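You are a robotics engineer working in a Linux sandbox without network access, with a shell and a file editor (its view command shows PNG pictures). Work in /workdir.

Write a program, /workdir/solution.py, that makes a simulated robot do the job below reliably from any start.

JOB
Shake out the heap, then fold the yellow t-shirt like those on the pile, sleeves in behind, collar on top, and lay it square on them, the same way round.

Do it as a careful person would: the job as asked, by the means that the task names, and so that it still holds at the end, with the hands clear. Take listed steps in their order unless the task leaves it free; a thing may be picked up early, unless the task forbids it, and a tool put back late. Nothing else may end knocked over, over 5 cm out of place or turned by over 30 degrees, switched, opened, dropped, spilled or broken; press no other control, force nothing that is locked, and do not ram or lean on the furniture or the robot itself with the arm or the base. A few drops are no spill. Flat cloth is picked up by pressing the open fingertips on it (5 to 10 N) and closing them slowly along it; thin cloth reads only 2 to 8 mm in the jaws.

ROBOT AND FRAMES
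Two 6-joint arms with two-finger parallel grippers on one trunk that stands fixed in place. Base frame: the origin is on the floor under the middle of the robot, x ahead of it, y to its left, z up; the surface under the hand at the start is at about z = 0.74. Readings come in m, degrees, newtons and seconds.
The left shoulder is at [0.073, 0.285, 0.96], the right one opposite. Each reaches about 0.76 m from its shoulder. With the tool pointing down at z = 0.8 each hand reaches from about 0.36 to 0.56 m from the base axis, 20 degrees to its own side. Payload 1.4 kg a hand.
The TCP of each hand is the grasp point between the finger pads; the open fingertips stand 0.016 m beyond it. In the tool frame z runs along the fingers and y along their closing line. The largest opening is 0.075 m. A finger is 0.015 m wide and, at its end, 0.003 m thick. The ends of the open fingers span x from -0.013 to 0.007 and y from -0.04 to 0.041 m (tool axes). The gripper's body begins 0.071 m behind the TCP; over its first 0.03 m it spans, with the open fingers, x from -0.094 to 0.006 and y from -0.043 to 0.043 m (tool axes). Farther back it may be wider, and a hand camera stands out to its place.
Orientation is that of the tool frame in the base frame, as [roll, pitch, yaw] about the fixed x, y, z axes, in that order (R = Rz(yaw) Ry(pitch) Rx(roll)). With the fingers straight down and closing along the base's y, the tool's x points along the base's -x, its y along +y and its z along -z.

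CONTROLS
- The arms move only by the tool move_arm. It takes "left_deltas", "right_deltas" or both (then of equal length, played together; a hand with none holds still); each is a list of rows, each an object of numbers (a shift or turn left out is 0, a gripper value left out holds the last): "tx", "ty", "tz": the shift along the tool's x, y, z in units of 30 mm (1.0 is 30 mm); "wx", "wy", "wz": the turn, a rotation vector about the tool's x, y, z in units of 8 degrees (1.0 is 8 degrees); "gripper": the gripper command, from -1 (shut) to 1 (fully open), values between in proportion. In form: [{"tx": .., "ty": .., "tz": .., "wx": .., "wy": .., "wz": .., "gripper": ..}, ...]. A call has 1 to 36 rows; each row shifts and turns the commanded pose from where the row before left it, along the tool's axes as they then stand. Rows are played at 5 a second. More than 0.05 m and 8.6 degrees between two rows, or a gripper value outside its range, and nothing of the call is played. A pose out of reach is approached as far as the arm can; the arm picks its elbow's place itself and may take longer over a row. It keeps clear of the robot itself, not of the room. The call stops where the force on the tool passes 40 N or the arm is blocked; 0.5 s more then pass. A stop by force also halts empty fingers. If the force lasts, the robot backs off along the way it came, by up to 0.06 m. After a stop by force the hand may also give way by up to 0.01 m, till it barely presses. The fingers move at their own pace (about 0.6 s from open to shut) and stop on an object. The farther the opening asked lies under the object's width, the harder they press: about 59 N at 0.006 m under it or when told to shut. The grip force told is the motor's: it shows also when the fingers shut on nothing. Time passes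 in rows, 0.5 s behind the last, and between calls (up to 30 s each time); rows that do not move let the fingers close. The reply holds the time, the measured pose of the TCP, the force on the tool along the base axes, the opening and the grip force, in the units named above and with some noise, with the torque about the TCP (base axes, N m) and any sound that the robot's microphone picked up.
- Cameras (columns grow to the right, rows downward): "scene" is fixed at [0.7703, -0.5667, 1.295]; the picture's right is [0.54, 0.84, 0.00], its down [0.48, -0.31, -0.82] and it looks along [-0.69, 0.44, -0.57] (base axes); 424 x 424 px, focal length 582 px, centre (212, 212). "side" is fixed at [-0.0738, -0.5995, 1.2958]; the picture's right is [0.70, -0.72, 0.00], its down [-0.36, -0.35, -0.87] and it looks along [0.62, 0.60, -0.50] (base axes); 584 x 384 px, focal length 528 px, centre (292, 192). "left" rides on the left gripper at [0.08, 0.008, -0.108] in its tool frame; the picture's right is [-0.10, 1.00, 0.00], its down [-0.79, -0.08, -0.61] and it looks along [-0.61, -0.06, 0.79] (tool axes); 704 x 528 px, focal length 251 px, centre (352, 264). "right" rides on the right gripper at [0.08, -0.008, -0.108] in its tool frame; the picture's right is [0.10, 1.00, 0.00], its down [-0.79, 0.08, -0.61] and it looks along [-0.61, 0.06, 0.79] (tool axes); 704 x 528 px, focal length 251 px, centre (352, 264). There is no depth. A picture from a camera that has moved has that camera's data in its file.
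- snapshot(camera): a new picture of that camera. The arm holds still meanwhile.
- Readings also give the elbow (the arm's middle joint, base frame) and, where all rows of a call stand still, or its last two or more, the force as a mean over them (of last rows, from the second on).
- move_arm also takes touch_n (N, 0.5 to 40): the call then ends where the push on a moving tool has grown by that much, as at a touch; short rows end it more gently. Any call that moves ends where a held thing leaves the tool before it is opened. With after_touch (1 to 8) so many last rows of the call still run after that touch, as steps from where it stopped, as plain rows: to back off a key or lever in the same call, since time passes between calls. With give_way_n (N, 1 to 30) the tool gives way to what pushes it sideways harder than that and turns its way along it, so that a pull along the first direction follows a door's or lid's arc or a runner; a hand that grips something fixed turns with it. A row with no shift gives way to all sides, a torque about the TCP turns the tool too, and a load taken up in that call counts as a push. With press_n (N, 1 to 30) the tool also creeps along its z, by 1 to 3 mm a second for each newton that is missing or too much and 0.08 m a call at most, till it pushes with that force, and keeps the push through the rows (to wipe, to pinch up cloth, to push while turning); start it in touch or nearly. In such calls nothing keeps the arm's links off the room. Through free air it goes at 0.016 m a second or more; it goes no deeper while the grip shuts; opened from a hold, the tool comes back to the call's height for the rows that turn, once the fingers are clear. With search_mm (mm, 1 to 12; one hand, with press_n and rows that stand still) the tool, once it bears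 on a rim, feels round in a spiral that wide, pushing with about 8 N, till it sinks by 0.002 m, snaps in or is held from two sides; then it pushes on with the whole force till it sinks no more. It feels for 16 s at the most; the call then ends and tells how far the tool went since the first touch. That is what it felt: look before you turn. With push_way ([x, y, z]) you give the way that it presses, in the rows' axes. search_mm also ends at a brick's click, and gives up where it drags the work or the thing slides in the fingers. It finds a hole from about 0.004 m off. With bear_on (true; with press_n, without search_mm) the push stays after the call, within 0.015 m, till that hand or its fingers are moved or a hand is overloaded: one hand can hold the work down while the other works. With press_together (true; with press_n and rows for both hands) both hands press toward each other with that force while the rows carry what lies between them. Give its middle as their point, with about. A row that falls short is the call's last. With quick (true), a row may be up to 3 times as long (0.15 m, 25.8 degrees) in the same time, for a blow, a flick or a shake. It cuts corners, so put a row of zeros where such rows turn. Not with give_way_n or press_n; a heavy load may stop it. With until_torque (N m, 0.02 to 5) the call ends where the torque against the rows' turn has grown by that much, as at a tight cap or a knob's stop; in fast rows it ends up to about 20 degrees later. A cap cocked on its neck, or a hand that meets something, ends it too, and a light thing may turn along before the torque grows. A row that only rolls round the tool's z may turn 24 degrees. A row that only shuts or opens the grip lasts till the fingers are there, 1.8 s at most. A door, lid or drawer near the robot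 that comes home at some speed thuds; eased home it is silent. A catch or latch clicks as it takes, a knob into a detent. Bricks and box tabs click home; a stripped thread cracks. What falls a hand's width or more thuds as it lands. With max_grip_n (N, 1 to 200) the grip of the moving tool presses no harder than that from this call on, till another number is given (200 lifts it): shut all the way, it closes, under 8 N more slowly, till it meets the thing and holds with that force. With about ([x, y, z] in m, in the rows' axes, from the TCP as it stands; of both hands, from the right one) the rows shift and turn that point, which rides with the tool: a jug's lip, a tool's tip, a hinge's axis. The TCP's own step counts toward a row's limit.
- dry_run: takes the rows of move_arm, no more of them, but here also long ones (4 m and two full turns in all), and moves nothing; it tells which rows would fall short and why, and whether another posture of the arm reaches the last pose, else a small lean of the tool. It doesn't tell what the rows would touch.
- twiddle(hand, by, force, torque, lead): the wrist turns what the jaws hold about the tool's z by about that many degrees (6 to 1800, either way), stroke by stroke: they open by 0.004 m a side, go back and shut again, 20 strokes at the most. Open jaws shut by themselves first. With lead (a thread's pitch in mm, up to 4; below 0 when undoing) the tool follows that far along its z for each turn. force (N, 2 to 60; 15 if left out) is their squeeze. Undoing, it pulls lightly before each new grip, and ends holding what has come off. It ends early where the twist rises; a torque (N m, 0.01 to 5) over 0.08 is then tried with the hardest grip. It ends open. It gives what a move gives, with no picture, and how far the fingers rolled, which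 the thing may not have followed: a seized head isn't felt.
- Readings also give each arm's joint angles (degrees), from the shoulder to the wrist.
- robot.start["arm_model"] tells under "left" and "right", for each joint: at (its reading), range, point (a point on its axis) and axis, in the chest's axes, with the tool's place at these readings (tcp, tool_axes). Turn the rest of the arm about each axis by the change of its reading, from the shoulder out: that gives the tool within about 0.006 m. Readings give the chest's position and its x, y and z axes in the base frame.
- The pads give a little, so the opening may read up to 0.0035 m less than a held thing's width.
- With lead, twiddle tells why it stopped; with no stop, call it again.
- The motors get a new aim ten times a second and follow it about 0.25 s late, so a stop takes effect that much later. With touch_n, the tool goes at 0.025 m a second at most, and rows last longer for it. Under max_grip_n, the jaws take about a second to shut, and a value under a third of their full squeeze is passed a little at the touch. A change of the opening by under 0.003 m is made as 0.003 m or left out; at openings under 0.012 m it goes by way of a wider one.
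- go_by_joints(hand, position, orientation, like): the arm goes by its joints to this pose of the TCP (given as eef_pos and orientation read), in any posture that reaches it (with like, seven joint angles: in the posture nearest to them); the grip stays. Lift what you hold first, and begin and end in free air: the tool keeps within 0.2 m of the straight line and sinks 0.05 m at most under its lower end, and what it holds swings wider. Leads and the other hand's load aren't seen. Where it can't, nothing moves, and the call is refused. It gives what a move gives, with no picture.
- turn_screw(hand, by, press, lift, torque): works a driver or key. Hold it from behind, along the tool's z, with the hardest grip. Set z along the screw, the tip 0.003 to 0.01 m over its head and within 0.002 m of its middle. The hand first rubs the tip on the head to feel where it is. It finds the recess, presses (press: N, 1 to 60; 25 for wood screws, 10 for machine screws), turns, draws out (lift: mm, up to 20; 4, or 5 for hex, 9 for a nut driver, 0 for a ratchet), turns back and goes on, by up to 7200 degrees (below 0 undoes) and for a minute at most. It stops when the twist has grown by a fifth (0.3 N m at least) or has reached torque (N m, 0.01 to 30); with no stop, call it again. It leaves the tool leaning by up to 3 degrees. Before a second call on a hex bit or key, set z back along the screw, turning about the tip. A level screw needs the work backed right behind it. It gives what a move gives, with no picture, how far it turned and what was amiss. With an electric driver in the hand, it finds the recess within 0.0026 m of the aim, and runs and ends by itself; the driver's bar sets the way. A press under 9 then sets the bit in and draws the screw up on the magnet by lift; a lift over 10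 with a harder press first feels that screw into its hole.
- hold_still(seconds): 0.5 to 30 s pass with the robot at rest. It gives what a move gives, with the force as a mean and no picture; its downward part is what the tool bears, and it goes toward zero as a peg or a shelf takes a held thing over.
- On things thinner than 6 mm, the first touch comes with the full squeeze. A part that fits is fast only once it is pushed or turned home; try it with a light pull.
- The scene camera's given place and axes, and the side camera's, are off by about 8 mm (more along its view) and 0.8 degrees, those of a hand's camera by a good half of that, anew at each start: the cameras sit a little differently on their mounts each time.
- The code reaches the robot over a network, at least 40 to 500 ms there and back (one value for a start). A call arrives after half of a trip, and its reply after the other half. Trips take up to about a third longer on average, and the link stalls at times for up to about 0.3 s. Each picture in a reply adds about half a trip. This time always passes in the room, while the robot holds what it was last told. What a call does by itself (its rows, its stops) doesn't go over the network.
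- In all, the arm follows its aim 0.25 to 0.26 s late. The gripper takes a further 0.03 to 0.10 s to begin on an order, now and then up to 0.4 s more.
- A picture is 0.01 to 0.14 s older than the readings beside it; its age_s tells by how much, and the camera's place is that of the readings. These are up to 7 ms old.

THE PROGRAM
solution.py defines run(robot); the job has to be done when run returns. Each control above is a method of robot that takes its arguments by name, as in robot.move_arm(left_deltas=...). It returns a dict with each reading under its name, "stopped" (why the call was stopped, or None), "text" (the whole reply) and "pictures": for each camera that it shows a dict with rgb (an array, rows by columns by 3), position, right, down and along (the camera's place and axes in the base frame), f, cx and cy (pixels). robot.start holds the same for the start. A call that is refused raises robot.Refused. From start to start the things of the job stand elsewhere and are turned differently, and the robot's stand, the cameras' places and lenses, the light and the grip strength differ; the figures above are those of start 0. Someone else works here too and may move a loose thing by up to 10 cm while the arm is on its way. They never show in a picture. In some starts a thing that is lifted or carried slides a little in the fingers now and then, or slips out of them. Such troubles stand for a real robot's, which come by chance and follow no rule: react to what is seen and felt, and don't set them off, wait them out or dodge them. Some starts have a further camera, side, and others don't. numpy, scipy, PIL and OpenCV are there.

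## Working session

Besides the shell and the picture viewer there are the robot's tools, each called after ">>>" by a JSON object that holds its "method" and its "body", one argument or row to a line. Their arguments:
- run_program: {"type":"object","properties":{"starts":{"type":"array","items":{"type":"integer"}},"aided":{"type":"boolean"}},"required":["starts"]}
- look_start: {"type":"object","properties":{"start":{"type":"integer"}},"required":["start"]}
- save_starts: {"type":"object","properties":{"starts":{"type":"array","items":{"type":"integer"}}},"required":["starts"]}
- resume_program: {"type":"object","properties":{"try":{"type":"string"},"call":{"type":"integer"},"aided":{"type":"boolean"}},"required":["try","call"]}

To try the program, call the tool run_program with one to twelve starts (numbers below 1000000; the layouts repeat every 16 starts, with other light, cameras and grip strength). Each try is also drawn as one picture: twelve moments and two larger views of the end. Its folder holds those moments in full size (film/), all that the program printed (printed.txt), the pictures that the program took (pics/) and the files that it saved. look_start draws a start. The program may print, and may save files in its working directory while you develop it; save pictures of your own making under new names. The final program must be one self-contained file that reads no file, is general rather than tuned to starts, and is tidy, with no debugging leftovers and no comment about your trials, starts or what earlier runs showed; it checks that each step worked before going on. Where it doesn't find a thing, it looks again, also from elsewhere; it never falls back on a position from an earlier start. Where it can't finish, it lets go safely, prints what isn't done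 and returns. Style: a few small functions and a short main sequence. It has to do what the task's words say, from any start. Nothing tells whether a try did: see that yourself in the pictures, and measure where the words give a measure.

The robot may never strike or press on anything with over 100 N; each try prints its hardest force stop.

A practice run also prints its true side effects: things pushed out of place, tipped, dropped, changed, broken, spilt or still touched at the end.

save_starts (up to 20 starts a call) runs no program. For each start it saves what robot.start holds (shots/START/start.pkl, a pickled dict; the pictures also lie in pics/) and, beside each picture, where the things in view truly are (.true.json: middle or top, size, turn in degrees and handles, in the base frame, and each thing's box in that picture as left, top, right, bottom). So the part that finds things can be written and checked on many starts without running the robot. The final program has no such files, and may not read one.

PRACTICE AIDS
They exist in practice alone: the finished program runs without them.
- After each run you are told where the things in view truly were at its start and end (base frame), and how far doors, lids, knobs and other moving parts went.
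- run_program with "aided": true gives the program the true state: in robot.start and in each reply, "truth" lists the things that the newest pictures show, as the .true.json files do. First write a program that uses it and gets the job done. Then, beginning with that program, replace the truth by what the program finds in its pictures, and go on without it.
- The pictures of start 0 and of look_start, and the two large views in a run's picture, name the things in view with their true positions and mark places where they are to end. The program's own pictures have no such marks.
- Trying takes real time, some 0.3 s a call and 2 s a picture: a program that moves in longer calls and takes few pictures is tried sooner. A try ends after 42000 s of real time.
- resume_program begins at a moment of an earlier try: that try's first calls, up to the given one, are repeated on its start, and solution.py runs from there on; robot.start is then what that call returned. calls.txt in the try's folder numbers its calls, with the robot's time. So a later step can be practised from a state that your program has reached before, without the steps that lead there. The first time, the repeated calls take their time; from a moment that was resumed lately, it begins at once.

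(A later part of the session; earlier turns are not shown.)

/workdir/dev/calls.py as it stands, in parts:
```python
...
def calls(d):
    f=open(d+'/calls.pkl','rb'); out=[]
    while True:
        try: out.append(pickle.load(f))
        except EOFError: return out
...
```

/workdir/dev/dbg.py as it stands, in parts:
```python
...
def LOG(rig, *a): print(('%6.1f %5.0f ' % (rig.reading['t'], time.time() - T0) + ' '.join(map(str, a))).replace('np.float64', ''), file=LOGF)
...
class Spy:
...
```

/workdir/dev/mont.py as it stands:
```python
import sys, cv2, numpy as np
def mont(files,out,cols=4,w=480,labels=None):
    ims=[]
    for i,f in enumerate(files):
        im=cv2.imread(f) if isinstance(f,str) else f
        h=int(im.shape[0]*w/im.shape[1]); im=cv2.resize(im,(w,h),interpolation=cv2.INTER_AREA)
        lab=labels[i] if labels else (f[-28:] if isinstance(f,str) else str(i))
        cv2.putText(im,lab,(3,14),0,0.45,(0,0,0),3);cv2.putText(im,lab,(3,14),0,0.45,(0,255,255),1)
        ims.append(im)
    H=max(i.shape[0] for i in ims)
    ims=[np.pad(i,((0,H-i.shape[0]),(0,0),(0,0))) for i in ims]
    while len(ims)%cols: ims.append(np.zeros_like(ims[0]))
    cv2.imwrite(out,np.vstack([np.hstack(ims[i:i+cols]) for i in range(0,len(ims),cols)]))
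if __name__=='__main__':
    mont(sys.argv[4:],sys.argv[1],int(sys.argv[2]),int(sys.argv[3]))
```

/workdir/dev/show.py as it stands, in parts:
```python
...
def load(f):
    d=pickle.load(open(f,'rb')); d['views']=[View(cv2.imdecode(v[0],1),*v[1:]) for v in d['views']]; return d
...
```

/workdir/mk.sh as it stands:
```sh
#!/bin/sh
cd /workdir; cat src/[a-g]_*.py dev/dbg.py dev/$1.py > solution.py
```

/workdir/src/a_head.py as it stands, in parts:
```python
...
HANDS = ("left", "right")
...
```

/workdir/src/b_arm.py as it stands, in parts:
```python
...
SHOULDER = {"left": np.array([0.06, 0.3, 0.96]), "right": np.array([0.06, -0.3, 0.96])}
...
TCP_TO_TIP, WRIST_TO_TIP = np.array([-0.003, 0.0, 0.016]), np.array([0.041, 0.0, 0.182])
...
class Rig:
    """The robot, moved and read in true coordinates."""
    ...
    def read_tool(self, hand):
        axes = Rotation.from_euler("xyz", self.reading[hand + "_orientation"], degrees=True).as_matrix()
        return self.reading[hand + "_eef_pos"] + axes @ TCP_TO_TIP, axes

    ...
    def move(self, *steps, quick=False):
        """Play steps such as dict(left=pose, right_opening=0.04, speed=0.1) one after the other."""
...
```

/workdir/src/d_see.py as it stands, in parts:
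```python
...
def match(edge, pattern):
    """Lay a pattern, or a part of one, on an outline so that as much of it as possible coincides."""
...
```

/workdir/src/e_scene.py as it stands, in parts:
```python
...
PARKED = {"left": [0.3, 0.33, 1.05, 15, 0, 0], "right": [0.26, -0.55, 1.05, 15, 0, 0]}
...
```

View /workdir/dev/m1.png

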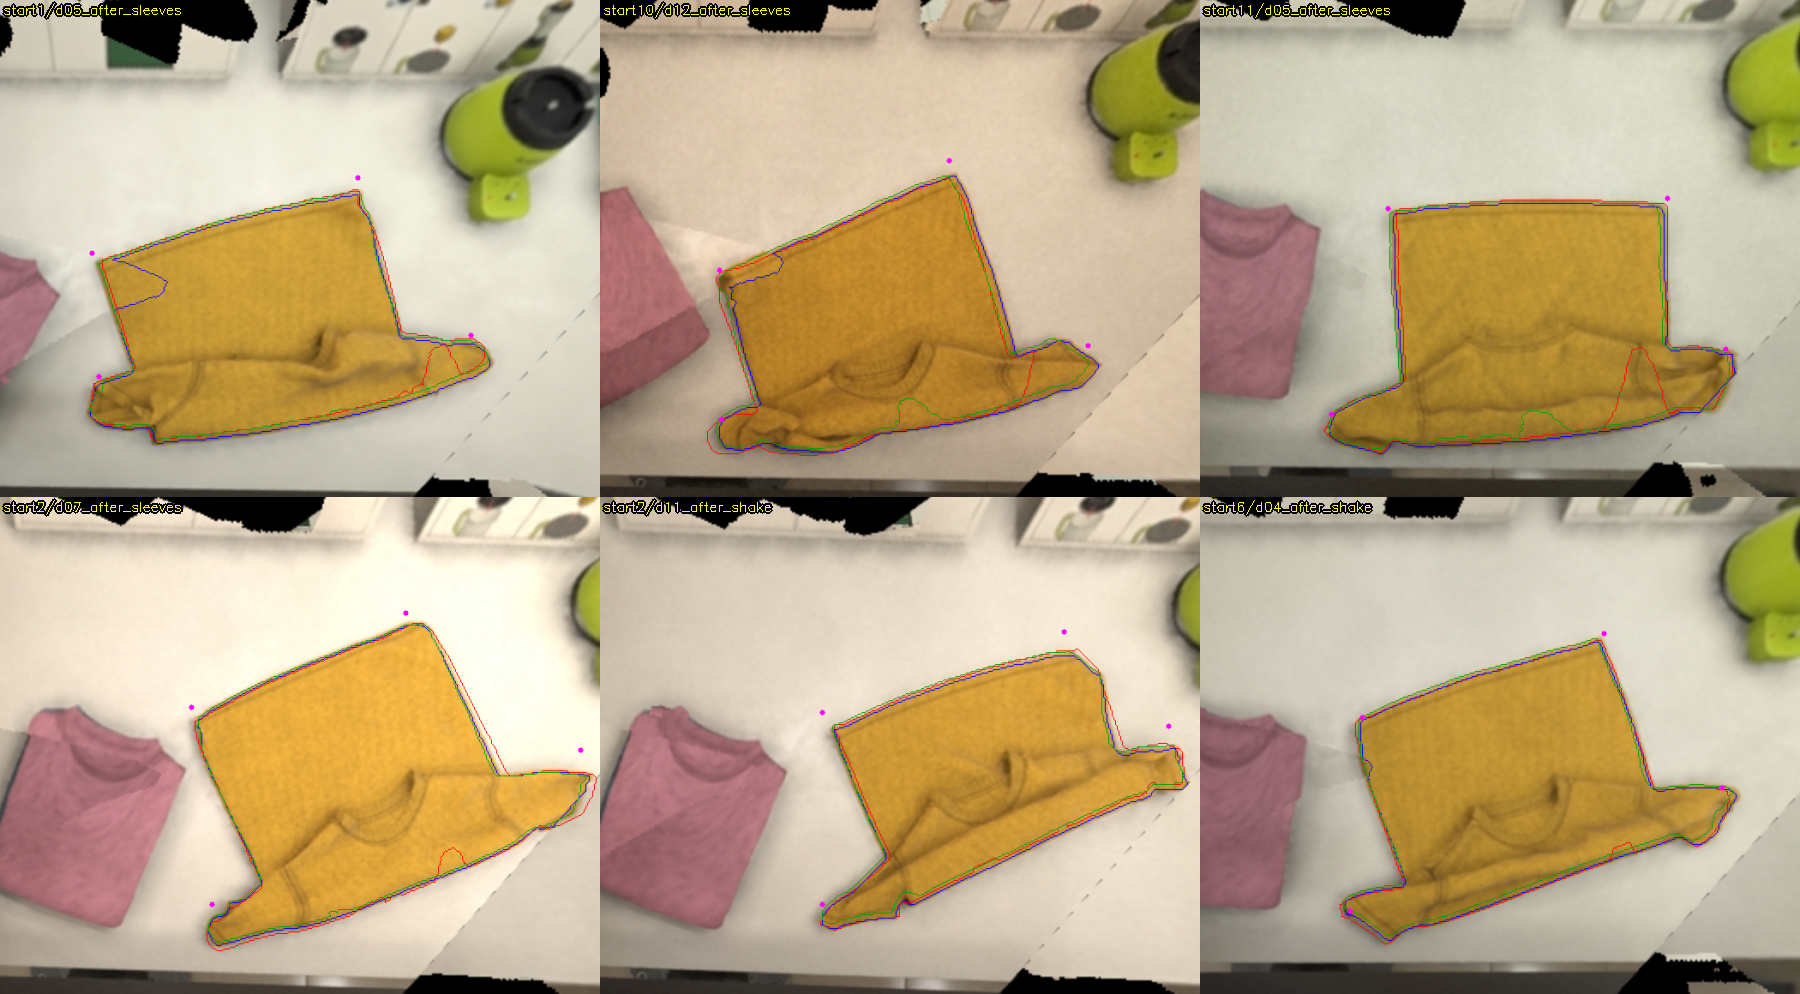

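```bash
cd /workdir && cat > dev/tips.py <<'E'
import sys; sys.path.insert(0,'/workdir/dev')
from show import *
ims=[];labs=[]
for s in range(12):
    D=load(glob.glob('/workdir/runs/011_start%d/d01*.pkl'%s)[0])
    for hand,v in (('right',D['views'][0]),('left',D['views'][2])):
        place,cam=D['mount'][hand]; e=D['errors'][hand]; A=Rotation.from_rotvec(e[9:],degrees=True).as_matrix()@cam; p=place+e[6:9]
        im=cv2.resize(v.rgb[...,::-1],None,fx=3,fy=3,interpolation=cv2.INTER_CUBIC)
        for y in (-.0375,.0375):
            for P,R,c in ((p,A,(0,0,255)),(place,cam,(0,255,0))):
                X=(np.array([0,y,0])-P)@R; u=v.f*X[:2]/X[2]+v.centre; cv2.circle(im,tuple(np.int32(np.round(u*3+1))),3,c,-1)
        ims.append(im[3*190:3*260,3*255:3*450]); labs.append('%d %s'%(s,hand))
mont(ims,'/workdir/dev/m1.png',4,480,labs)
E
python3 dev/tips.py
```

```text
(no output)
```

View /workdir/dev/m1.png

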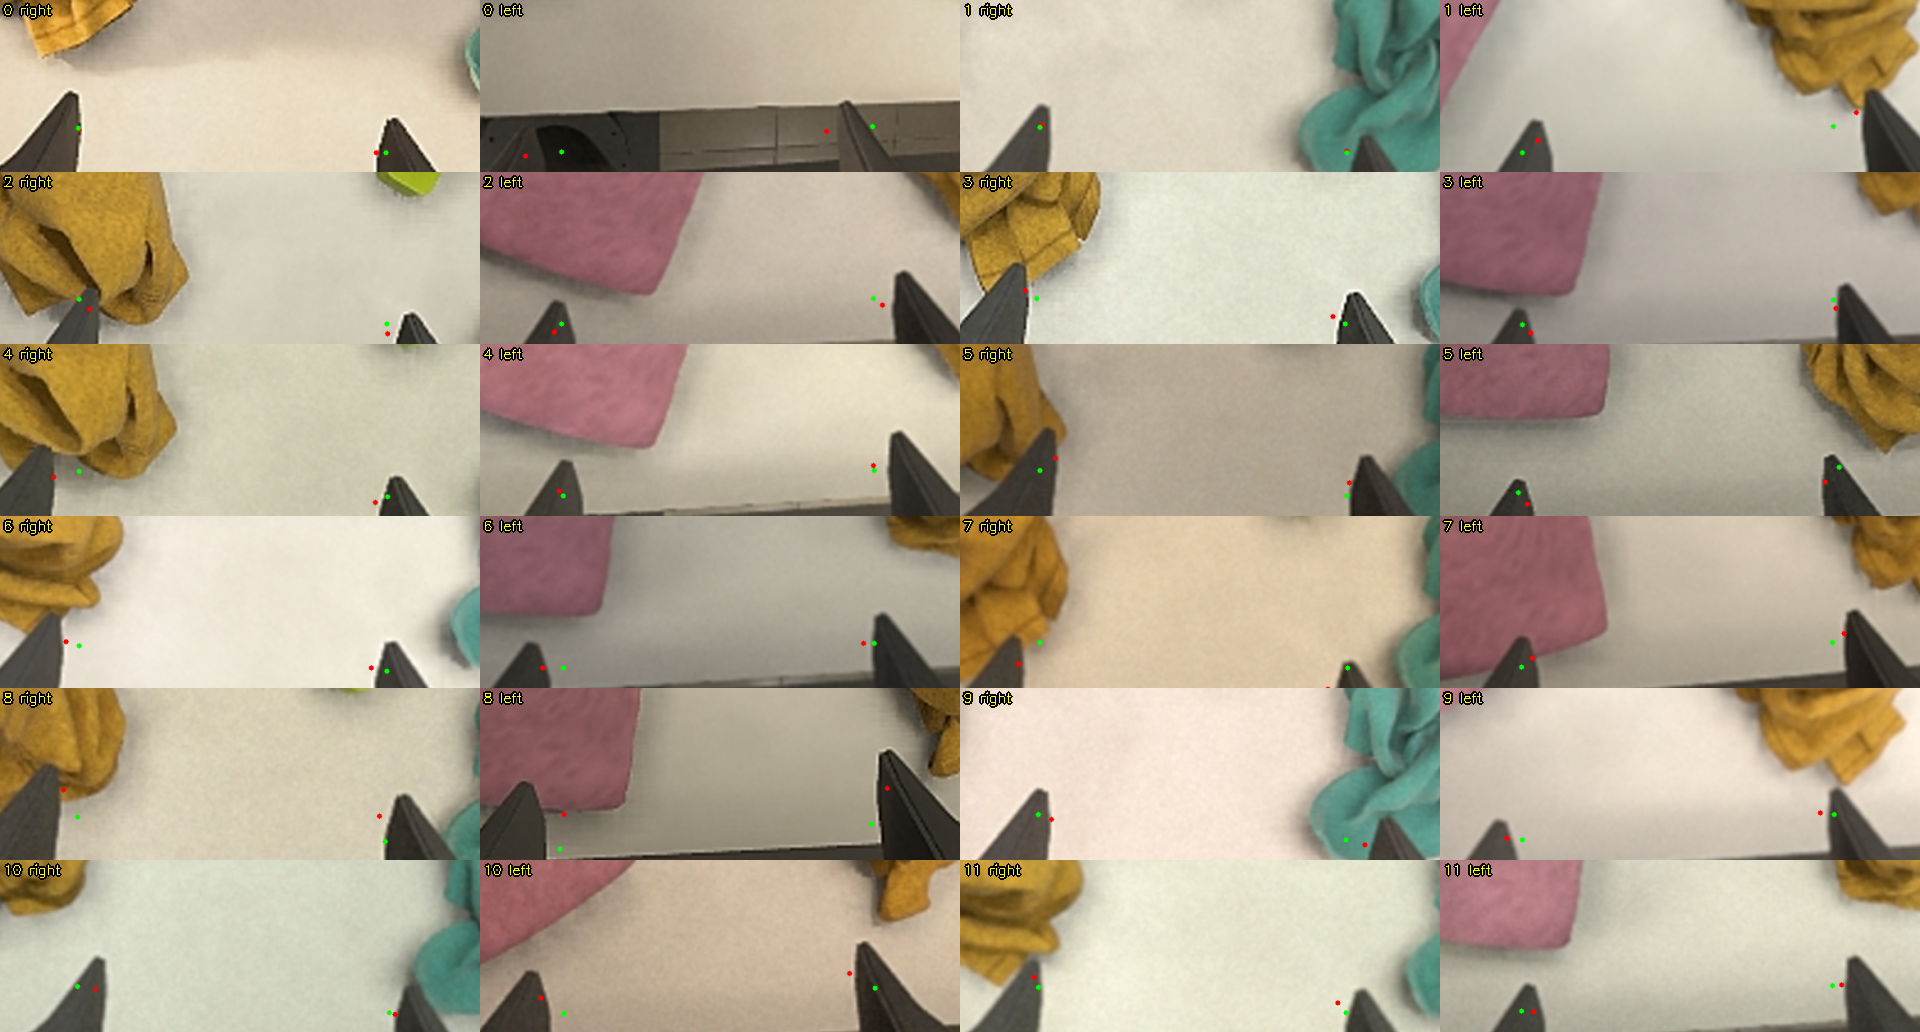

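```bash
cd /workdir && cat > dev/land.py <<'E'
import sys; sys.path.insert(0,'/workdir/dev')
from show import *
def calls_of(d):
    fh = open(d + '/calls.pkl', 'rb'); L = []
    try:
        while 1: L.append(pickle.load(fh))
    except Exception: return L
def err(c,h):
    A=Rotation.from_euler('xyz',c[3][h+'_orientation'],degrees=True).as_matrix(); p=c[3][h+'_eef_pos']+A@TCP_TO_TIP; d=p-c[4][h][0]
    r=complex(*(p-SHOULDER[h])[:2]); r/=abs(r); e=complex(*d[:2])/r
    return np.r_[np.array([e.real,e.imag,d[2]])*1e3,Rotation.from_matrix(c[4][h][1].T@A).as_rotvec(degrees=True)]
if __name__=='__main__':
  P=[];Q=[];K=[]
  for d in sorted(sum((glob.glob('/workdir/runs/%s_*'%r) for r in sys.argv[1:]),[])):
    L=calls_of(d)
    for a,b in zip(L,L[1:]):
        if a[3]['stopped'] or 'out of reach' in a[3]['text']: break
        for h in HANDS:
            if a[1]==b[1]=='move_arm' and a[2][h+'_deltas'][-1]['gripper']>-.9 and b[2][h+'_deltas'][-1]['gripper']<-.99:
                P.append(np.r_[err(a,h),err(b,h)])
                if len(a)>5: print(d[14:],h[0],a[5][h].round(2),err(a,h).round(1),err(b,h)[:3].round(1),b[3][h+'_gripper_width'])
        if abs(a[3]['left_eef_pos'][2]-1.13)<.03 and abs(a[3]['left_eef_pos'][0]-.38)<.04 and a[3]['left_gripper_width']>.07 and a[0]>25: K.append(np.r_[err(a,'left'),err(a,'right')])
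  for X in (P,K): X=np.array(X); print(len(X)); print(X.mean(0).round(1)); print(X.std(0).round(1))
E
python3 dev/land.py 011 016 020 021 022 023
```

```text
011_start0 r [ 0.49 -0.22  0.73  0.    0.    0.  ] [ 2.6 -0.   6.4 -0.1 -0.4  0.6] [ 2.2 -1.7  6.8] 0.0038
011_start0 l [ 0.33 -0.28  0.73 33.12 -0.   -0.  ] [ 8.1  0.3 18.8 -0.2 -2.3 -0.3] [11.8 -0.7 18.9] 0.0038
011_start0 r [ 0.37 -0.19  0.73  0.    0.   -0.  ] [ 3.   1.   6.7 -0.2 -0.3  0.1] [2.6 0.6 7.2] 0.003
011_start0 r [ 0.24 -0.08  0.73 -4.07 -0.12  1.8 ] [ 3.5 -0.1  7.8 -0.2 -0.6  0.5] [ 3.2 -1.4  8.3] 0.0035
011_start0 l [ 0.28 -0.13  0.73  0.    0.    0.  ] [ 1.9 -0.5 13.3 -0.1 -0.7 -0.3] [ 2.4 -1.3 12.8] 0.0035
011_start0 r [ 0.27 -0.29  0.73 -2.38 -0.    0.04] [ 2.7  1.3  6.7 -0.3 -0.5  0.1] [2.5 3.  6.9] 0.0043
011_start0 l [ 0.24 -0.13  0.73  0.    0.    0.  ] [ 2.5 -2.8 15.8  0.3 -0.7 -0.3] [  3.1 -10.4  15.4] 0.003
011_start0 r [ 0.55 -0.33  0.72  0.26 -0.   -0.  ] [ 0.9 -1.8 10.3 -0.2 -0.5  0.3] [ 2.  -5.3 10.5] 0.0032
011_start0 l [ 0.4  -0.1   0.73  5.75  3.56 31.77] [ 1.2 -0.8 12.3  0.4 -0.8 -0.3] [ 1.7  2.5 12.6] 0.0019
011_start0 r [ 0.52 -0.34  0.73  0.    0.   72.74] [ 1.7 -0.7  8.5  0.5 -0.3  0.3] [ 8.8 -1.6  9. ] 0.0035
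011_start0 l [  0.2   -0.21   0.73  -0.26 -20.63  89.52] [ 2.1 -1.3 14.2  1.2  0.9 -0.2] [ 3.7 -3.6 14.2] 0.0016
011_start0 r [ 0.54 -0.17  0.73  7.99 -1.   -7.13] [ 2.4 -1.  10.4 -0.3 -0.4  0.3] [ 3.6 -1.5 10.2] 0.0022
011_start1 r [ 0.4  -0.15  0.73  0.    0.    0.  ] [ 0.8 -0.   9.1 -0.1 -0.4  0.3] [ 1.3 -1.7  8.9] 0.0036
011_start1 l [ 0.34 -0.08  0.73  0.    0.   -0.  ] [ 1.2 -0.3 12.   0.2 -0.4 -0.1] [ 2.3 -1.7 12. ] 0.0047
011_start1 r [ 0.29 -0.24  0.73  0.    0.    0.  ] [ 0.7  1.8 10.5 -0.1 -0.1  0. ] [ 1.2  3.8 10.6] 0.0031
011_start1 r [ 0.35 -0.05  0.73  0.    0.    0.  ] [ 1.3  1.1 10.4 -0.2 -0.5  0.5] [ 1.3  0.7 10.7] 0.0038
011_start1 l [ 0.3  -0.1   0.73  0.    0.   -0.  ] [ 1.9  0.4 15.8  0.5 -0.8 -0.3] [ 1.9 -1.2 15.2] 0.0034
011_start1 r [ 0.31 -0.23  0.73  0.    0.    0.  ] [ 2.2 -1.2  9.5 -0.2 -0.3  0.2] [ 2.1 -0.   9.7] 0.0025
011_start10 r [ 0.44 -0.19  0.72  0.    0.    0.  ] [ 3.8  0.3 10.8 -0.3 -0.3  0.2] [ 4.1  1.1 11.1] 0.0
011_start10 r [ 0.42 -0.17  0.73  0.    0.    0.  ] [ 4.3 -0.   9.6 -0.2 -0.7  0.7] [ 4.3 -2.   9.4] 0.0036
011_start10 l [ 0.28 -0.26  0.73 24.41 -0.   -0.  ] [ 5.3  0.9 10.2 -0.2 -1.4 -0.2] [ 6.9  2.4 11.7] 0.0066
011_start10 r [ 0.34 -0.15  0.73  0.    0.   -0.  ] [ 3.8 -0.5  8.8 -0.  -0.4  0.3] [3.9 0.3 9. ] 0.002
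011_start10 r [ 0.21 -0.07  0.73 -4.41  0.76 13.64] [ 3.3 -1.4 12.4 -0.2 -0.1  0.3] [ 3.5 -3.9 12.1] 0.0046
011_start10 l [ 0.32 -0.26  0.73 29.06  0.    0.  ] [ 5.7  0.5 12.6  0.  -1.6 -0.3] [ 8.3  1.9 12.4] 0.0026
011_start10 r [ 0.26 -0.23  0.73 -6.64 -0.08  0.75] [ 3.1 -0.8  9.9 -0.4 -0.   0.4] [ 2.6  0.3 10.1] 0.0036
011_start10 l [ 0.47 -0.13  0.73 23.18 -0.   -0.  ] [ 4.  -0.6  9.5 -0.  -1.2 -0.3] [6.  3.5 9.6] 0.003
011_start10 r [ 0.33 -0.46  0.73  0.    0.   -0.  ] [ 3.6 -1.2 10.8  0.5 -0.2  0.1] [ 3.5 -7.  11. ] 0.0033
011_start10 r [  0.2   -0.09   0.73 -17.05   0.47  -1.42] [ 1.3  0.4 11.  -0.6 -0.   0.2] [-1.3 -1.7 11.1] 0.0046
011_start10 l [ 0.29 -0.1   0.73  0.    0.    0.  ] [ 3.   0.5  8.4  0.1 -0.3 -0.9] [ 3.6 -0.4  9.8] 0.0023
011_start10 r [ 0.36 -0.19  0.73  0.    0.    0.  ] [ 3.8 -2.4  9.2 -0.1 -0.2  0.5] [ 3.9 -0.2  9.4] 0.0036
011_start10 r [  0.21  -0.08   0.73 -14.81  -0.63   2.85] [ 3.7 -2.8 12.2 -0.8  0.2  0.6] [ 1.8 -4.9 12.1] 0.0017
011_start11 r [ 0.46 -0.25  0.73  0.    0.    0.  ] [ 3.   0.3  6.1 -0.2 -0.3  0.4] [ 2.5 -0.4  6.5] 0.0045
011_start11 l [ 0.36 -0.09  0.73  1.79 -0.   -0.  ] [ 3.7 -1.6 13.2  0.  -0.5  0.2] [ 4.3 -2.3 13.2] 0.0026
011_start11 r [ 0.32 -0.29  0.73  0.    0.   -0.  ] [ 2.5  1.3  8.7 -0.3 -0.4  0. ] [2.5 3.2 9.1] 0.0045
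011_start11 l [ 0.45 -0.13  0.73 19.89 -0.   -0.  ] [ 7.1  1.2 14.4  0.2 -1.5 -0.1] [ 9.1  4.9 15. ] 0.0026
011_start11 r [ 0.3  -0.47  0.73  0.    0.   -0.  ] [ 2.1  0.6  8.1 -0.3 -0.5  0.1] [ 2.  -3.4  8.4] 0.0035
011_start11 l [ 0.38 -0.12  0.73  8.65  2.91 18.53] [ 6.8  0.9 14.7  0.7 -1.6 -0.2] [ 6.4  4.3 14.4] 0.0019
011_start11 r [ 0.43 -0.41  0.73 -0.   -0.   67.71] [ 2.3 -0.4 10.5  0.3 -0.2  0.4] [ 9.6 -2.4 10.2] 0.0032
011_start11 r [ 0.37 -0.14  0.73  0.    0.   -0.  ] [ 4.8  0.5  7.  -0.1 -0.6  0.1] [ 3.7 -2.1  7.2] 0.0
011_start11 r [ 0.37 -0.14  0.73  0.    0.    0.  ] [ 2.2  0.5  9.6 -0.4 -0.3  0.7] [ 2.3 -2.4  9. ] 0.0019
011_start11 l [ 0.35 -0.18  0.73 17.12  0.    0.  ] [ 9.8  0.1 16.6  0.3 -1.9  0.1] [10.8 -0.6 16.4] 0.0026
011_start11 r [ 0.39 -0.24  0.73  0.    0.    0.  ] [ 1.7  0.2  7.5 -0.1 -0.4  0.3] [1.6 1.8 7.9] 0.0045
011_start11 r [  0.2   -0.09   0.73 -13.43   3.5  -13.56] [ 2.8  0.4 11.1 -0.4 -0.2  0.3] [-1.   0.1 11.7] 0.0029
011_start11 l [ 0.33 -0.13  0.73  4.59 -0.   -0.  ] [ 2.1 -1.1 13.7  0.1 -0.7  0.1] [ 3.7 -1.3 14.1] 0.0038
011_start11 r [ 0.36 -0.29  0.73  0.    0.   -0.  ] [ 1.8  0.7  7.8 -0.2 -0.3  0.2] [2.3 3.3 7.7] 0.0038
011_start11 l [  0.19  -0.1    0.73 -17.77 -10.28  28.08] [ 2.1 -0.1 20.8  0.6 -0.1 -0.2] [-1.1 -0.8 20.8] 0.0022
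011_start11 r [ 0.46 -0.32  0.73  0.    0.    0.  ] [ 1.   2.2  6.2 -0.6 -0.3  0.4] [ 1.1 -3.   6.4] 0.0035
011_start2 r [ 0.44 -0.34  0.72  0.    0.    0.  ] [ 1.9  0.5 10.3 -0.3 -0.2  0.4] [ 2.4 -1.7 10.6] 0.0044
011_start2 l [ 0.34 -0.19  0.73 17.78 -0.   -0.  ] [ 5.   0.  13.7 -0.1 -1.2  0.1] [ 7.6 -0.3 13.6] 0.0025
011_start2 r [ 0.33 -0.31  0.73  0.    0.    0.  ] [ 2.5  0.3  6.8 -0.1 -0.5  0.4] [2.8 0.8 6.8] 0.0027
011_start2 l [ 0.38 -0.15  0.73 13.33  0.33 -2.88] [ 2.9  1.9 12.9 -0.1 -0.9 -0.2] [ 4.9  4.8 12.6] 0.0017
011_start2 r [ 0.38 -0.5   0.73  0.    0.    0.  ] [ 1.4  0.4  9.5 -0.3 -0.4  0.6] [ 1.8 -3.1  8.9] 0.0036
011_start2 l [ 0.39 -0.13  0.73 11.55  4.7  18.11] [ 5.5  2.1 15.5  0.2 -1.3 -0.3] [ 6.6  6.  15.1] 0.0
011_start2 r [ 0.48 -0.42  0.72  0.    0.   72.49] [ 2.1  1.4 11.   0.6 -0.3  0.4] [ 9.6  0.  11.2] 0.0038
011_start2 l [ 0.4  -0.14  0.73 13.62  6.37 21.09] [ 3.9  2.9 15.2  0.4 -1.1 -0.1] [ 6.2  7.4 14.1] 0.0008
011_start2 r [ 0.47 -0.42  0.73  0.    0.   71.23] [ 0.1  2.4 10.7  0.3 -0.4  0.1] [ 8.7 -0.1 11. ] 0.0036
011_start2 r [ 0.33 -0.13  0.73  0.    0.   -0.  ] [ 3.5  3.   9.8 -0.3 -0.5  0.4] [2.5 1.5 4.2] 0.0
011_start2 r [ 0.3  -0.14  0.73  0.    0.    0.  ] [ 2.8  2.6  8.3 -0.1 -0.3  0.3] [2.8 0.6 8. ] 0.0044
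011_start2 l [ 0.35 -0.25  0.73 30.04  0.    0.  ] [ 8.   4.5 14.8 -0.2 -2.1 -0.2] [ 9.   4.5 15.1] 0.0038
011_start2 r [ 0.34 -0.28  0.73  0.    0.    0.  ] [ 2.1  4.7  9.2 -0.1 -0.3  0.4] [2.7 3.6 8.2] 0.0023
011_start2 l [ 0.43 -0.16  0.73 21.91  9.16 21.65] [ 5.7  4.3 13.3  0.8 -1.6 -0.3] [ 9.   9.2 12.5] 0.0021
011_start2 r [ 0.51 -0.43  0.73  0.    0.   75.17] [ 0.8  2.7  6.7  0.2 -0.2  0.3] [5.6 0.9 6.9] 0.0032
011_start2 l [  0.2   -0.1    0.73 -15.66  -7.54  21.47] [-0.7  2.5 13.4  0.3  0.1 -0.4] [-5.8 13.4 13.5] 0.0038
011_start2 r [  0.19  -0.4    0.73 -20.61  -0.38   0.96] [-3.5  2.5 12.6 -0.3  0.9 -0.1] [-11.7   0.2  13.3] 0.0027
011_start3 r [ 0.43 -0.24  0.73  0.    0.    0.  ] [ 3.4 -0.5  9.7 -0.  -0.4  0.4] [ 3.5 -2.4  9.7] 0.0037
011_start4 r [ 0.45 -0.32  0.73  0.    0.    0.  ] [ 1.5 -0.9  6.5 -0.1 -0.6  0.2] [ 1.3 -1.9  6.5] 0.0047
011_start4 l [ 0.35 -0.2   0.73 19.69  0.    0.  ] [ 5.4 -0.9 11.1 -0.1 -1.3 -0. ] [ 6.7 -1.4 11.3] 0.0031
011_start4 r [ 0.33 -0.29  0.72  0.    0.   -0.  ] [ 2.1  1.8 10.5 -0.  -0.5  0.2] [ 2.5  2.7 10.9] 0.0047
011_start4 r [  0.2   -0.12   0.73 -19.33  39.75 111.85] [ 2.8  7.6 14.4 -0.1 -2.8  1.4] [ 3.9  6.6 13.7] 0.0044
011_start4 l [ 0.31 -0.16  0.73  7.76 -0.   -0.  ] [ 4.  -0.1 10.2 -0.1 -0.9 -0. ] [ 4.5 -1.1 10.1] 0.0036
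011_start4 r [ 0.31 -0.28  0.73  0.    0.   -0.  ] [ 1.   0.1  6.4 -0.   0.3  0.4] [0.5 0.6 6.5] 0.0039
011_start5 r [ 0.41 -0.27  0.73  0.    0.    0.  ] [ 2.  -1.2  8.7 -0.1 -0.3  0.6] [ 2.1 -1.8  9.1] 0.0051
011_start5 l [ 0.33 -0.13  0.73  4.45  0.    0.  ] [ 2.1  0.6 11.8 -0.1 -0.9 -0.2] [ 3.2 -0.1 11.9] 0.0049
011_start5 r [ 0.38 -0.32  0.73  0.    0.    0.  ] [ 2.  -1.   7.5 -0.1 -0.4  0.1] [2.2 0.2 7.8] 0.0027
011_start5 l [ 0.4  -0.13  0.73 14.22 -0.   -0.  ] [ 1.8  0.5 12.1  0.  -1.1 -0.3] [ 5.3  3.5 13. ] 0.0024
011_start5 r [ 0.25 -0.47  0.73 -2.58  0.05 -1.23] [ 2.4 -1.2 11.3 -0.1 -0.3  0.5] [ 0.8 -7.3 11.3] 0.0043
011_start6 r [ 0.46 -0.25  0.72  0.    0.   -0.  ] [ 2.4  0.4  9.8 -0.  -0.3  0.4] [2.2 1.5 9.5] 0.0029
011_start6 l [ 0.34 -0.1   0.73  0.    0.    0.  ] [ 0.4 -0.7  7.4 -0.2 -0.4  0. ] [ 2.  -1.1  8.1] 0.004
011_start6 r [ 0.31 -0.24  0.73  0.    0.    0.  ] [ 1.5  1.1 10.8 -0.  -0.3  0.3] [ 1.2  4.1 10.2] 0.0027
011_start6 l [ 0.43 -0.07  0.73  7.36  2.22 16.78] [ 2.2 -0.5 10.5  0.1 -0.7 -0.1] [ 5.2  1.8 10.7] 0.0022
011_start6 r [ 0.52 -0.34  0.72  0.    0.   63.79] [ 1.1 -0.   7.4  0.2 -0.4  0.4] [ 7.9 -3.5  7.5] 0.0034
011_start6 l [  0.21  -0.13   0.73  -9.19 -18.06  62.45] [ 0.4  0.5 10.6  0.8  0.9  0.1] [-1.  -0.9 10.4] 0.0025
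011_start6 r [  0.52  -0.11   0.73   4.42  -1.48 -18.53] [ 3.9  1.6  8.2  0.1 -0.8  0.1] [3.7 0.6 8.9] 0.004
011_start7 r [ 0.42 -0.25  0.72  0.    0.   -0.  ] [ 1.   0.8  8.3 -0.1 -0.4  0.1] [ 1.4 -1.3  8.6] 0.0029
011_start7 l [ 0.33 -0.13  0.72  5.24  0.    0.  ] [ 0.8  1.3 10.2 -0.1 -0.5 -0.1] [ 1.8 -0.3 10.5] 0.0024
011_start7 r [ 0.33 -0.26  0.73  0.    0.    0.  ] [ 2.7 -0.1  7.8 -0.2 -0.3  0.2] [3.2 2.  8.2] 0.0
011_start7 r [ 0.35 -0.18  0.72  0.    0.    0.  ] [-0.   1.  10.4 -0.3 -0.3  0.3] [ 1.   1.8 10.4] 0.0007
011_start7 r [ 0.28 -0.16  0.73  0.    0.   -0.  ] [-0.3  0.5 10.6 -0.1 -0.3  0.2] [-0.2 -3.3 10.6] 0.0
011_start8 r [ 0.39 -0.23  0.73  0.    0.    0.  ] [ 1.5  0.6 10.5 -0.1 -0.3  0.3] [ 1.4 -2.6 10.5] 0.0042
011_start8 l [ 0.28 -0.27  0.73 27.89  0.    0.  ] [ 7.8  1.7 18.2 -0.2 -2.1 -0.3] [10.5  1.6 17.5] 0.0046
011_start8 r [ 0.37 -0.18  0.73  0.    0.   -0.  ] [ 3.3 -0.6  7.4 -0.1 -0.6  0.3] [3.4 0.7 7.6] 0.0035
011_start8 r [ 0.44 -0.24  0.73  0.    0.   -0.  ] [ 2.  -1.6  6.7 -0.2 -0.3  0.4] [ 2.2 -0.1  7.5] 0.0039
011_start8 l [ 0.33 -0.07  0.73  0.    0.   -0.  ] [ 4.2 -1.8  8.5 -0.1 -0.8  0. ] [ 3.4 -1.5  9.7] 0.0039
011_start8 r [ 0.28 -0.27  0.73  0.    0.    0.  ] [ 2.3  1.1  9.  -0.  -0.4  0.1] [2.6 3.9 9. ] 0.0032
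011_start8 r [ 0.34 -0.12  0.73  0.    0.   -0.  ] [ 3.5  0.8  7.9 -0.2 -0.5  0.4] [ 3.2 -0.5  8.2] 0.0029
011_start8 l [ 0.31 -0.13  0.73  0.8  -0.   -0.  ] [ 2.   1.4  8.2 -0.1 -0.6 -0.2] [2.8 1.  8.5] 0.0023
011_start8 r [ 0.28 -0.24  0.73  0.    0.    0.  ] [ 2.2  0.1 11.1 -0.1 -0.4  0.2] [ 2.3  4.5 11.1] 0.0042
011_start8 r [ 0.33 -0.07  0.73  0.    0.   -0.  ] [ 2.9 -0.8  7.7 -0.2 -0.6  0.6] [ 2.6 -1.2  7.8] 0.0039
011_start8 l [ 0.37 -0.1   0.73  3.83 -0.   -0.  ] [ 3.6 -2.5  8.7 -0.1 -0.9  0. ] [ 4.6 -1.5  9.3] 0.004
011_start8 r [ 0.3  -0.23  0.73  0.    0.    0.  ] [ 2.7 -1.1  8.3 -0.1 -0.5  0.2] [2.6 1.7 8.5] 0.0029
011_start8 r [ 0.33 -0.07  0.73  0.    0.    0.  ] [ 2.   0.6  8.9 -0.2 -0.7  0.2] [2.  1.6 9.4] 0.0027
011_start8 l [ 0.36 -0.17  0.73 16.54 -0.   -0.  ] [ 4.8 -1.8 10.9 -0.3 -0.9 -0.1] [ 6.5 -2.  10.7] 0.0038
011_start8 r [ 0.35 -0.19  0.73  0.    0.   -0.  ] [ 1.5 -0.6  9.2 -0.  -0.7  0.2] [ 1.7 -0.   9.7] 0.0036
011_start9 r [ 0.41 -0.15  0.73  0.    0.    0.  ] [ 1.9  0.9  6.6 -0.3 -0.5  0.4] [ 1.7 -1.   6.7] 0.0035
011_start9 l [ 0.35 -0.09  0.73  0.    0.    0.  ] [ 2.6  0.7  7.5  0.1 -0.8 -0.2] [ 2.  -0.1  7.4] 0.0035
011_start9 r [ 0.26 -0.25  0.73 -6.6  -0.06  0.51] [ 2.6  2.   9.5 -0.7  0.1 -0. ] [-0.3  1.9 10.1] 0.0019
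016_start11 l [  0.23  -0.15   0.73  -8.99 -17.24  61.92] [ 1.3 -0.4 15.9  0.4  0.6 -0.2] [ 2.  -1.9 16.3] 0.0042
016_start11 r [  0.55  -0.15   0.72   7.96  -2.79 -19.21] [ 0.4 -0.7 10.  -0.4 -0.6  0.4] [ 1.2 -1.7 10.2] 0.0035
016_start11 l [  0.39  -0.14   0.73  12.65 -17.02 -52.55] [ 5.1  1.7 15.6 -0.7 -0.9 -0.1] [ 8.3  1.9 15.7] 0.0048
016_start11 r [ 0.37 -0.29  0.73  2.31  6.01 68.93] [ 1.7 -1.9  7.2  0.6 -0.3  0.3] [ 2.2 -1.7  7.4] 0.0045
020_start5 l [ 0.47 -0.12  0.73 21.56  1.35  3.43] [ 7.5  1.3 14.5  0.2 -1.7 -0.2] [10.6 -1.3 15.2] 0.0024
020_start5 r [ 0.48 -0.39  0.73 -0.   -0.   55.88] [ 2.4  0.1 10.6  0.2 -0.3  0.5] [ 1.   0.5 10.6] 0.0046
021_start5 l [  0.48  -0.12   0.73  21.1  -15.77 -35.32] [ 6.3  1.3 14.7 -0.9 -1.3  0.4] [ 8.   0.3 14.7] 0.0016
021_start5 r [  0.5   -0.39   0.73  -0.     0.   -70.38] [ 2.8 -0.7 12.  -0.8  0.1  0.6] [ 2.  -0.2 11.7] 0.0016
022_start5 l [ 0.48 -0.13  0.73 21.98 18.44 38.31] [ 9.2  0.2 14.9  1.5 -1.5 -0.5] [11.9 -0.6 16.1] 0.0038
022_start5 r [ 0.5  -0.38  0.73  0.    0.   12.57] [ 2.3 -0.4 11.  -0.2 -0.5  0.3] [ 1.5  1.3 11. ] 0.0035
023_start5 l [ 0.48 -0.13  0.73 22.14 18.51 38.16] [ 9.1  1.  15.9  1.4 -1.6 -0.6] [11.8  0.2 16. ] 0.0038
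023_start5 r [ 0.5  -0.38  0.73 -0.   -0.   12.55] [ 2.3 -0.4 10.8 -0.3 -0.7  0.5] [ 1.4  1.6 11. ] 0.0019
023_start5 l [  0.23  -0.18   0.73   1.28 -14.16  95.2 ] [ 5.1  3.1 13.1  1.   0.5  0.3] [ 8.9  1.7 14.3] 0.0008
023_start5 r [ 0.57 -0.17  0.73 22.92 -3.98 -9.25] [ 6.7 -0.3 14.  -0.5 -1.4  0.3] [ 7.4 -1.  13.7] 0.0038
023_start5 l [  0.42  -0.2    0.73  27.5  -17.59 -30.26] [ 7.6  3.7 17.4 -0.8 -1.4  0.3] [ 9.9  1.8 17.2] 0.0032
023_start5 r [  0.41  -0.35   0.73  -1.13   5.56 -78.52] [ 1.6  0.3 11.1 -0.4  0.4  0.4] [ 2.3  1.6 11.1] 0.0038
122
[ 3.   0.4 10.7 -0.  -0.6  0.1  3.6  0.2 10.8  0.1 -0.5  0.1]
[2.1 1.6 3.  0.4 0.6 0.3 3.4 3.1 3.  0.7 0.9 0.3]
51
[ 0.4  0.  -2.1 -0.3 -0.3  0.2  0.2 -0.2 -1.   0.1 -0.3 -0. ]
[1.  1.2 1.1 0.2 0.1 0.2 1.1 1.  1.5 0.2 0.2 0.2]
```

```bash
cd /workdir
cat > dev/exp9.py <<'E'

def run(robot):
    rig = RIG[0] = Rig(Spy(robot))
    def e(tag):
        out = []
        for h in HANDS:
            p, A = rig.read_tool(h); out += [((p - rig.command[h][0]) * 1e3).round(1), Rotation.from_matrix(rig.command[h][1].T @ A).as_rotvec(degrees=True).round(1)]
        LOG(rig, tag, *out)
    A = {"left": [0.4, 0.3, 1.15, 40, 10, 40], "right": [0.4, -0.3, 1.15, 40, 10, 40]}
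    rig.move(PARKED); e('parked'); rig.move(A); e('A')
    try: rig.move({"left": [0.3, -0.05, 1.15, 20, 0, 0], "right": [0.3, -0.06, 1.15, 20, 0, 0]})
    except Interrupted as x: LOG(rig, x, rig.reading['text'][:600])
    rig.move(A); e('A after short'); rig.move(PARKED); e('parked')
    for h in HANDS:
        p, X = rig.command[h]
        for like in ({'like': rig.reading[h + '_joint angles']}, {}):
            try:
                rig.reading = robot.go_by_joints(hand=h, position=list(map(float, p - X @ TCP_TO_TIP)), orientation=list(map(float, Rotation.from_matrix(X).as_euler('xyz', degrees=True))), **like)
                LOG(rig, like, rig.reading['text'][:900]); break
            except Exception as x: LOG(rig, 'refused', x)
    e('parked synced'); rig.move(A); e('A'); rig.move(PARKED); e('parked')
E
./mk.sh exp9
```

```text
(no output)
```

>>> {"method": "run_program", "body": {
  "starts": [5],
  "aided": true
}}

```text
start 5: the program ran to its end; ended at 22 s after 9 calls; force stops 0; side effects: none; picture: runs/024_start5/film.png
truly, at the start (base frame, m): yellow t-shirt middle [0.312, -0.308, 0.774], its own corners (two of the hem, then the upper outer ends) [[0.268, -0.301, 0.741], [0.318, -0.281, 0.742], [0.428, -0.299, 0.741], [0.272, -0.366, 0.741]], the middle of its top edge [0.342, -0.309, 0.796], 18% lying open; folded pink t-shirt middle [0.381, 0.074, 0.771], turned -94.0 degrees; folded blue t-shirt middle [0.391, 0.073, 0.75], turned -96.0 degrees; mini blender base middle [0.539, -0.553, 0.782], turned -90.0 degrees
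truly, at the end (base frame, m): yellow t-shirt middle [0.312, -0.308, 0.774], its own corners (two of the hem, then the upper outer ends) [[0.268, -0.301, 0.741], [0.318, -0.281, 0.742], [0.428, -0.299, 0.741], [0.272, -0.366, 0.741]], the middle of its top edge [0.342, -0.309, 0.796], 18% lying open; folded pink t-shirt middle [0.381, 0.074, 0.771], turned -94.0 degrees; folded blue t-shirt middle [0.391, 0.073, 0.75], turned -96.0 degrees; mini blender base middle [0.539, -0.553, 0.782], turned -90.0 degrees; hair towel middle [0.502, -0.761, 0.761], its own corners [[0.578, -0.685, 0.743], [0.51, -0.742, 0.743], [0.363, -0.707, 0.778], [0.466, -0.884, 0.746]], 28% lying open
```

```bash
cd /workdir && cut -c1-260 runs/024*/log.txt | grep -v "^left_\|^right_\|^chest"
```

```text
   2.4     2 parked [-1.   0.3 -0.7] [0.  0.3 0. ] [-0.6  0.2  0. ] [ 0.2 -0.1 -0.3]
   5.4     4 A [-1.2  0.5 -1.1] [-0.   0.5 -0. ] [-1.7 -1.9 -0.3] [0.2 0.  0.2]
   8.5     6 left hand out of reach, approached as far as the arm can: row 12 (row 12: the arm would meet the other arm; short by 0.029 m and 7.0 degrees) t: 8.5
left hand out of reach, approached as far as the arm can: row 12 (row 12: the arm would meet the other arm; short by 0.029 m and 7.0 degrees)
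  11.3     8 A after short [ 10.6 -32.4 -14.6] [4.3 3.3 1.3] [12.9 17.1 -6.7] [-0.7 -1.9  1.1]
  14.3    10 parked [ 14.8 -31.1 -15.7] [4.1 0.5 2.8] [ 15.2  21.8 -18.4] [-2.1  1.1 -0.1]
  15.2    10 {'like': [-2.0, -7.3, 0.0, 94.5, 77.7, 87.3, 2.1]} t: 15.2
  16.1    11 {'like': [-47.8, 5.9, 0.0, 81.9, 77.8, 88.8, 3.4]} t: 16.1
  16.1    11 parked synced [ 0.5 -1.3 -2.2] [0.3 0.4 0.1] [ 1.2  1.1 -0.1] [-0.3 -0.1  0.2]
  19.2    13 A [-1.2  0.4 -0.5] [0.  0.3 0.1] [-1.5  0.1 -0.7] [-0.1  0.3  0.6]
  22.2    14 parked [1.5 0.2 1.6] [-0.3 -0.2 -0.3] [-0.1  2.1 -0.7] [-0.1 -0.2 -0.1]
```

```bash
cd /workdir && cat > /tmp/chk.py <<'E'
import sys,re; sys.path.insert(0,'/workdir/dev')
from land import *
for d in ['024_start5','011_start3','011_start1','011_start10','011_start11','011_start6']:
    L=calls_of('/workdir/runs/'+d); c=L[0]; cmd={h:(c[4][h][0]-c[4][h][1]@TCP_TO_TIP,c[4][h][1]) for h in HANDS}; show=0
    for c in L[1:]:
        if c[1]=='go_by_joints': break
        if c[1]!='move_arm': continue
        t=c[3]['text']; m=re.findall(r'row (\d+): ([^;]*); short by ([\d.]+) m and ([\d.]+) deg',t); n=int(m[0][0]) if m else 99
        for h in HANDS:
            p,A=cmd[h]
            for w in c[2][h+'_deltas'][:n]:
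                p=p+A@np.array([w['tx'],w['ty'],w['tz']])*.03; A=A@Rotation.from_rotvec(np.array([w['wx'],w['wy'],w['wz']])*8,degrees=True).as_matrix()
            cmd[h]=p,A
        if m or c[3]['stopped']: print(d,c[0],len(c[2]['left_deltas']),m,c[3]['stopped'],[l[:200] for l in t.splitlines() if not re.match('(t:|left_|right_|chest)',l) and 'short by' not in l]); show=4
        elif show:
            show-=1
            if not show: print('    ',[((c[3][h+'_eef_pos']-cmd[h][0])*1e3).round(0) for h in HANDS])
E
python3 /tmp/chk.py; grep -h "leaves\|left the\|slip" runs/0*/log.txt | cut -c1-200 | head
```

```text
024_start5 3 12 [('12', 'the arm would meet the other arm', '0.029', '7.0'), ('12', 'the arm would meet the other arm', '0.011', '1.0')] None ["left joints allow a turn about the tool's z of: [0.0, -120.0]", "right joints allow a turn about the tool's z of: [120.0, 0.0]"]
     [array([-42.,  58.,  12.]), array([-12., -29.,  20.])]
011_start3 33 8 [('7', "the arm can't take that pose from this posture", '0.003', '0.0')] None ["left joints allow a turn about the tool's z of: [120.0, -130.0]", "right joints allow a turn about the tool's z of: [110.0, -120.0]"]
     [array([-1.,  1., -2.]), array([ 1.,  2., -5.])]
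011_start3 94 8 [('3', 'joint 4 at its end (1 is at the shoulder)', '0.004', '0.0')] None ["left joints allow a turn about the tool's z of: [140.0, -100.0]", "right joints allow a turn about the tool's z of: [160.0, -80.0]"]
     [array([-1.,  1., -8.]), array([ 1., -1., -6.])]
011_start3 170 1 [('1', "the arm can't take that pose from this posture", '0.013', '1.0')] None ["left joints allow a turn about the tool's z of: [150.0, -90.0]", "right joints allow a turn about the tool's z of: [0.0, -80.0]"]
     [array([-1.,  2., -5.]), array([-6., 10., -5.])]
011_start1 95 36 [('34', "the arm would meet the robot's body", '0.028', '2.0')] None ["left joints allow a turn about the tool's z of: [130.0, -120.0]", "right joints allow a turn about the tool's z of: [130.0, -50.0]"]
011_start1 102 36 [('34', "the arm would meet the robot's body", '0.012', '1.0')] None ["left joints allow a turn about the tool's z of: [130.0, -120.0]", "right joints allow a turn about the tool's z of: [130.0, -30.0]"]
011_start1 109 36 [('34', "the arm would meet the robot's body", '0.029', '2.0')] None ["left joints allow a turn about the tool's z of: [130.0, -120.0]", "right joints allow a turn about the tool's z of: [130.0, -50.0]"]
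011_start10 155 8 [('3', "the arm can't take that pose from this posture", '0.005', '0.0')] None ["left joints allow a turn about the tool's z of: [130.0, -120.0]", "right joints allow a turn about the tool's z of: [110.0, -110.0]"]
     [array([0., 0., 1.]), array([ 6., -1., -3.])]
011_start6 78 15 [('7', 'the arm would meet the other arm', '0.019', '2.0')] None ["left joints allow a turn about the tool's z of: [0.0, -50.0]", "right joints allow a turn about the tool's z of: [100.0, 0.0]"]
011_start6 79 16 [('4', 'the arm would meet the other arm', '0.024', '0.0')] None ["left joints allow a turn about the tool's z of: [0.0, -50.0]", "right joints allow a turn about the tool's z of: [100.0, 0.0]"]
 209.3  1526 INTERRUPTED stopped in row 3 (right hand): the held thing left the tool; the commanded pose is now the measured one
 235.5  1713 INTERRUPTED stopped in row 3 (left hand): the held thing left the tool; the commanded pose is now the measured one
```

```bash
cd /workdir && sed -i 's/            if not show: print/            if show>0: print/' /tmp/chk.py && python3 /tmp/chk.py | cut -c1-130 | head -32
```

```text
024_start5 3 12 [('12', 'the arm would meet the other arm', '0.029', '7.0'), ('12', 'the arm would meet the other arm', '0.011', '
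     [array([-25.,  40.,  -6.]), array([  3., -11.,   3.])]
     [array([-28.,  28.,  -5.]), array([ 3., -9.,  2.])]
     [array([-36.,  71.,   7.]), array([-12., -27.,  10.])]
011_start3 33 8 [('7', "the arm can't take that pose from this posture", '0.003', '0.0')] None ["left joints allow a turn about th
     [array([-1., -1., -0.]), array([8., 7., 0.])]
     [array([-1., -1., -0.]), array([4., 0., 1.])]
     [array([-1., -1., -0.]), array([-1.,  4., -8.])]
011_start3 94 8 [('3', 'joint 4 at its end (1 is at the shoulder)', '0.004', '0.0')] None ["left joints allow a turn about the too
     [array([-2.,  0., -3.]), array([-1., 10., -9.])]
     [array([-2.,  1., -3.]), array([2., 0., 1.])]
     [array([-2.,  1., -3.]), array([ 0.,  2., -8.])]
011_start3 170 1 [('1', "the arm can't take that pose from this posture", '0.013', '1.0')] None ["left joints allow a turn about t
     [array([-2., -0., -5.]), array([-5., 15., -7.])]
     [array([-2.,  0., -4.]), array([-10.,  15.,   2.])]
     [array([-2.,  0., -4.]), array([-13.,  12.,  -4.])]
011_start1 95 36 [('34', "the arm would meet the robot's body", '0.028', '2.0')] None ["left joints allow a turn about the tool's 
     [array([ 0.,  1., -2.]), array([-10.,   0.,  32.])]
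     [array([-2.,  1., -1.]), array([-10.,   0.,  32.])]
     [array([ 1., -1., -1.]), array([-10.,   0.,  32.])]
011_start1 102 36 [('34', "the arm would meet the robot's body", '0.012', '1.0')] None ["left joints allow a turn about the tool's
     [array([-0.,  2., -1.]), array([-16.,   0.,  44.])]
     [array([ 0., -0., -2.]), array([-16.,  -0.,  45.])]
     [array([ 1., -2., -0.]), array([-16.,  -0.,  45.])]
011_start1 109 36 [('34', "the arm would meet the robot's body", '0.029', '2.0')] None ["left joints allow a turn about the tool's
011_start10 155 8 [('3', "the arm can't take that pose from this posture", '0.005', '0.0')] None ["left joints allow a turn about 
     [array([-3., -3.,  4.]), array([12., -4., -4.])]
     [array([-3., -3.,  4.]), array([ 4., -0.,  0.])]
     [array([-3., -3.,  4.]), array([ 2., -1., -6.])]
011_start6 78 15 [('7', 'the arm would meet the other arm', '0.019', '2.0')] None ["left joints allow a turn about the tool's z of
011_start6 79 16 [('4', 'the arm would meet the other arm', '0.024', '0.0')] None ["left joints allow a turn about the tool's z of
```

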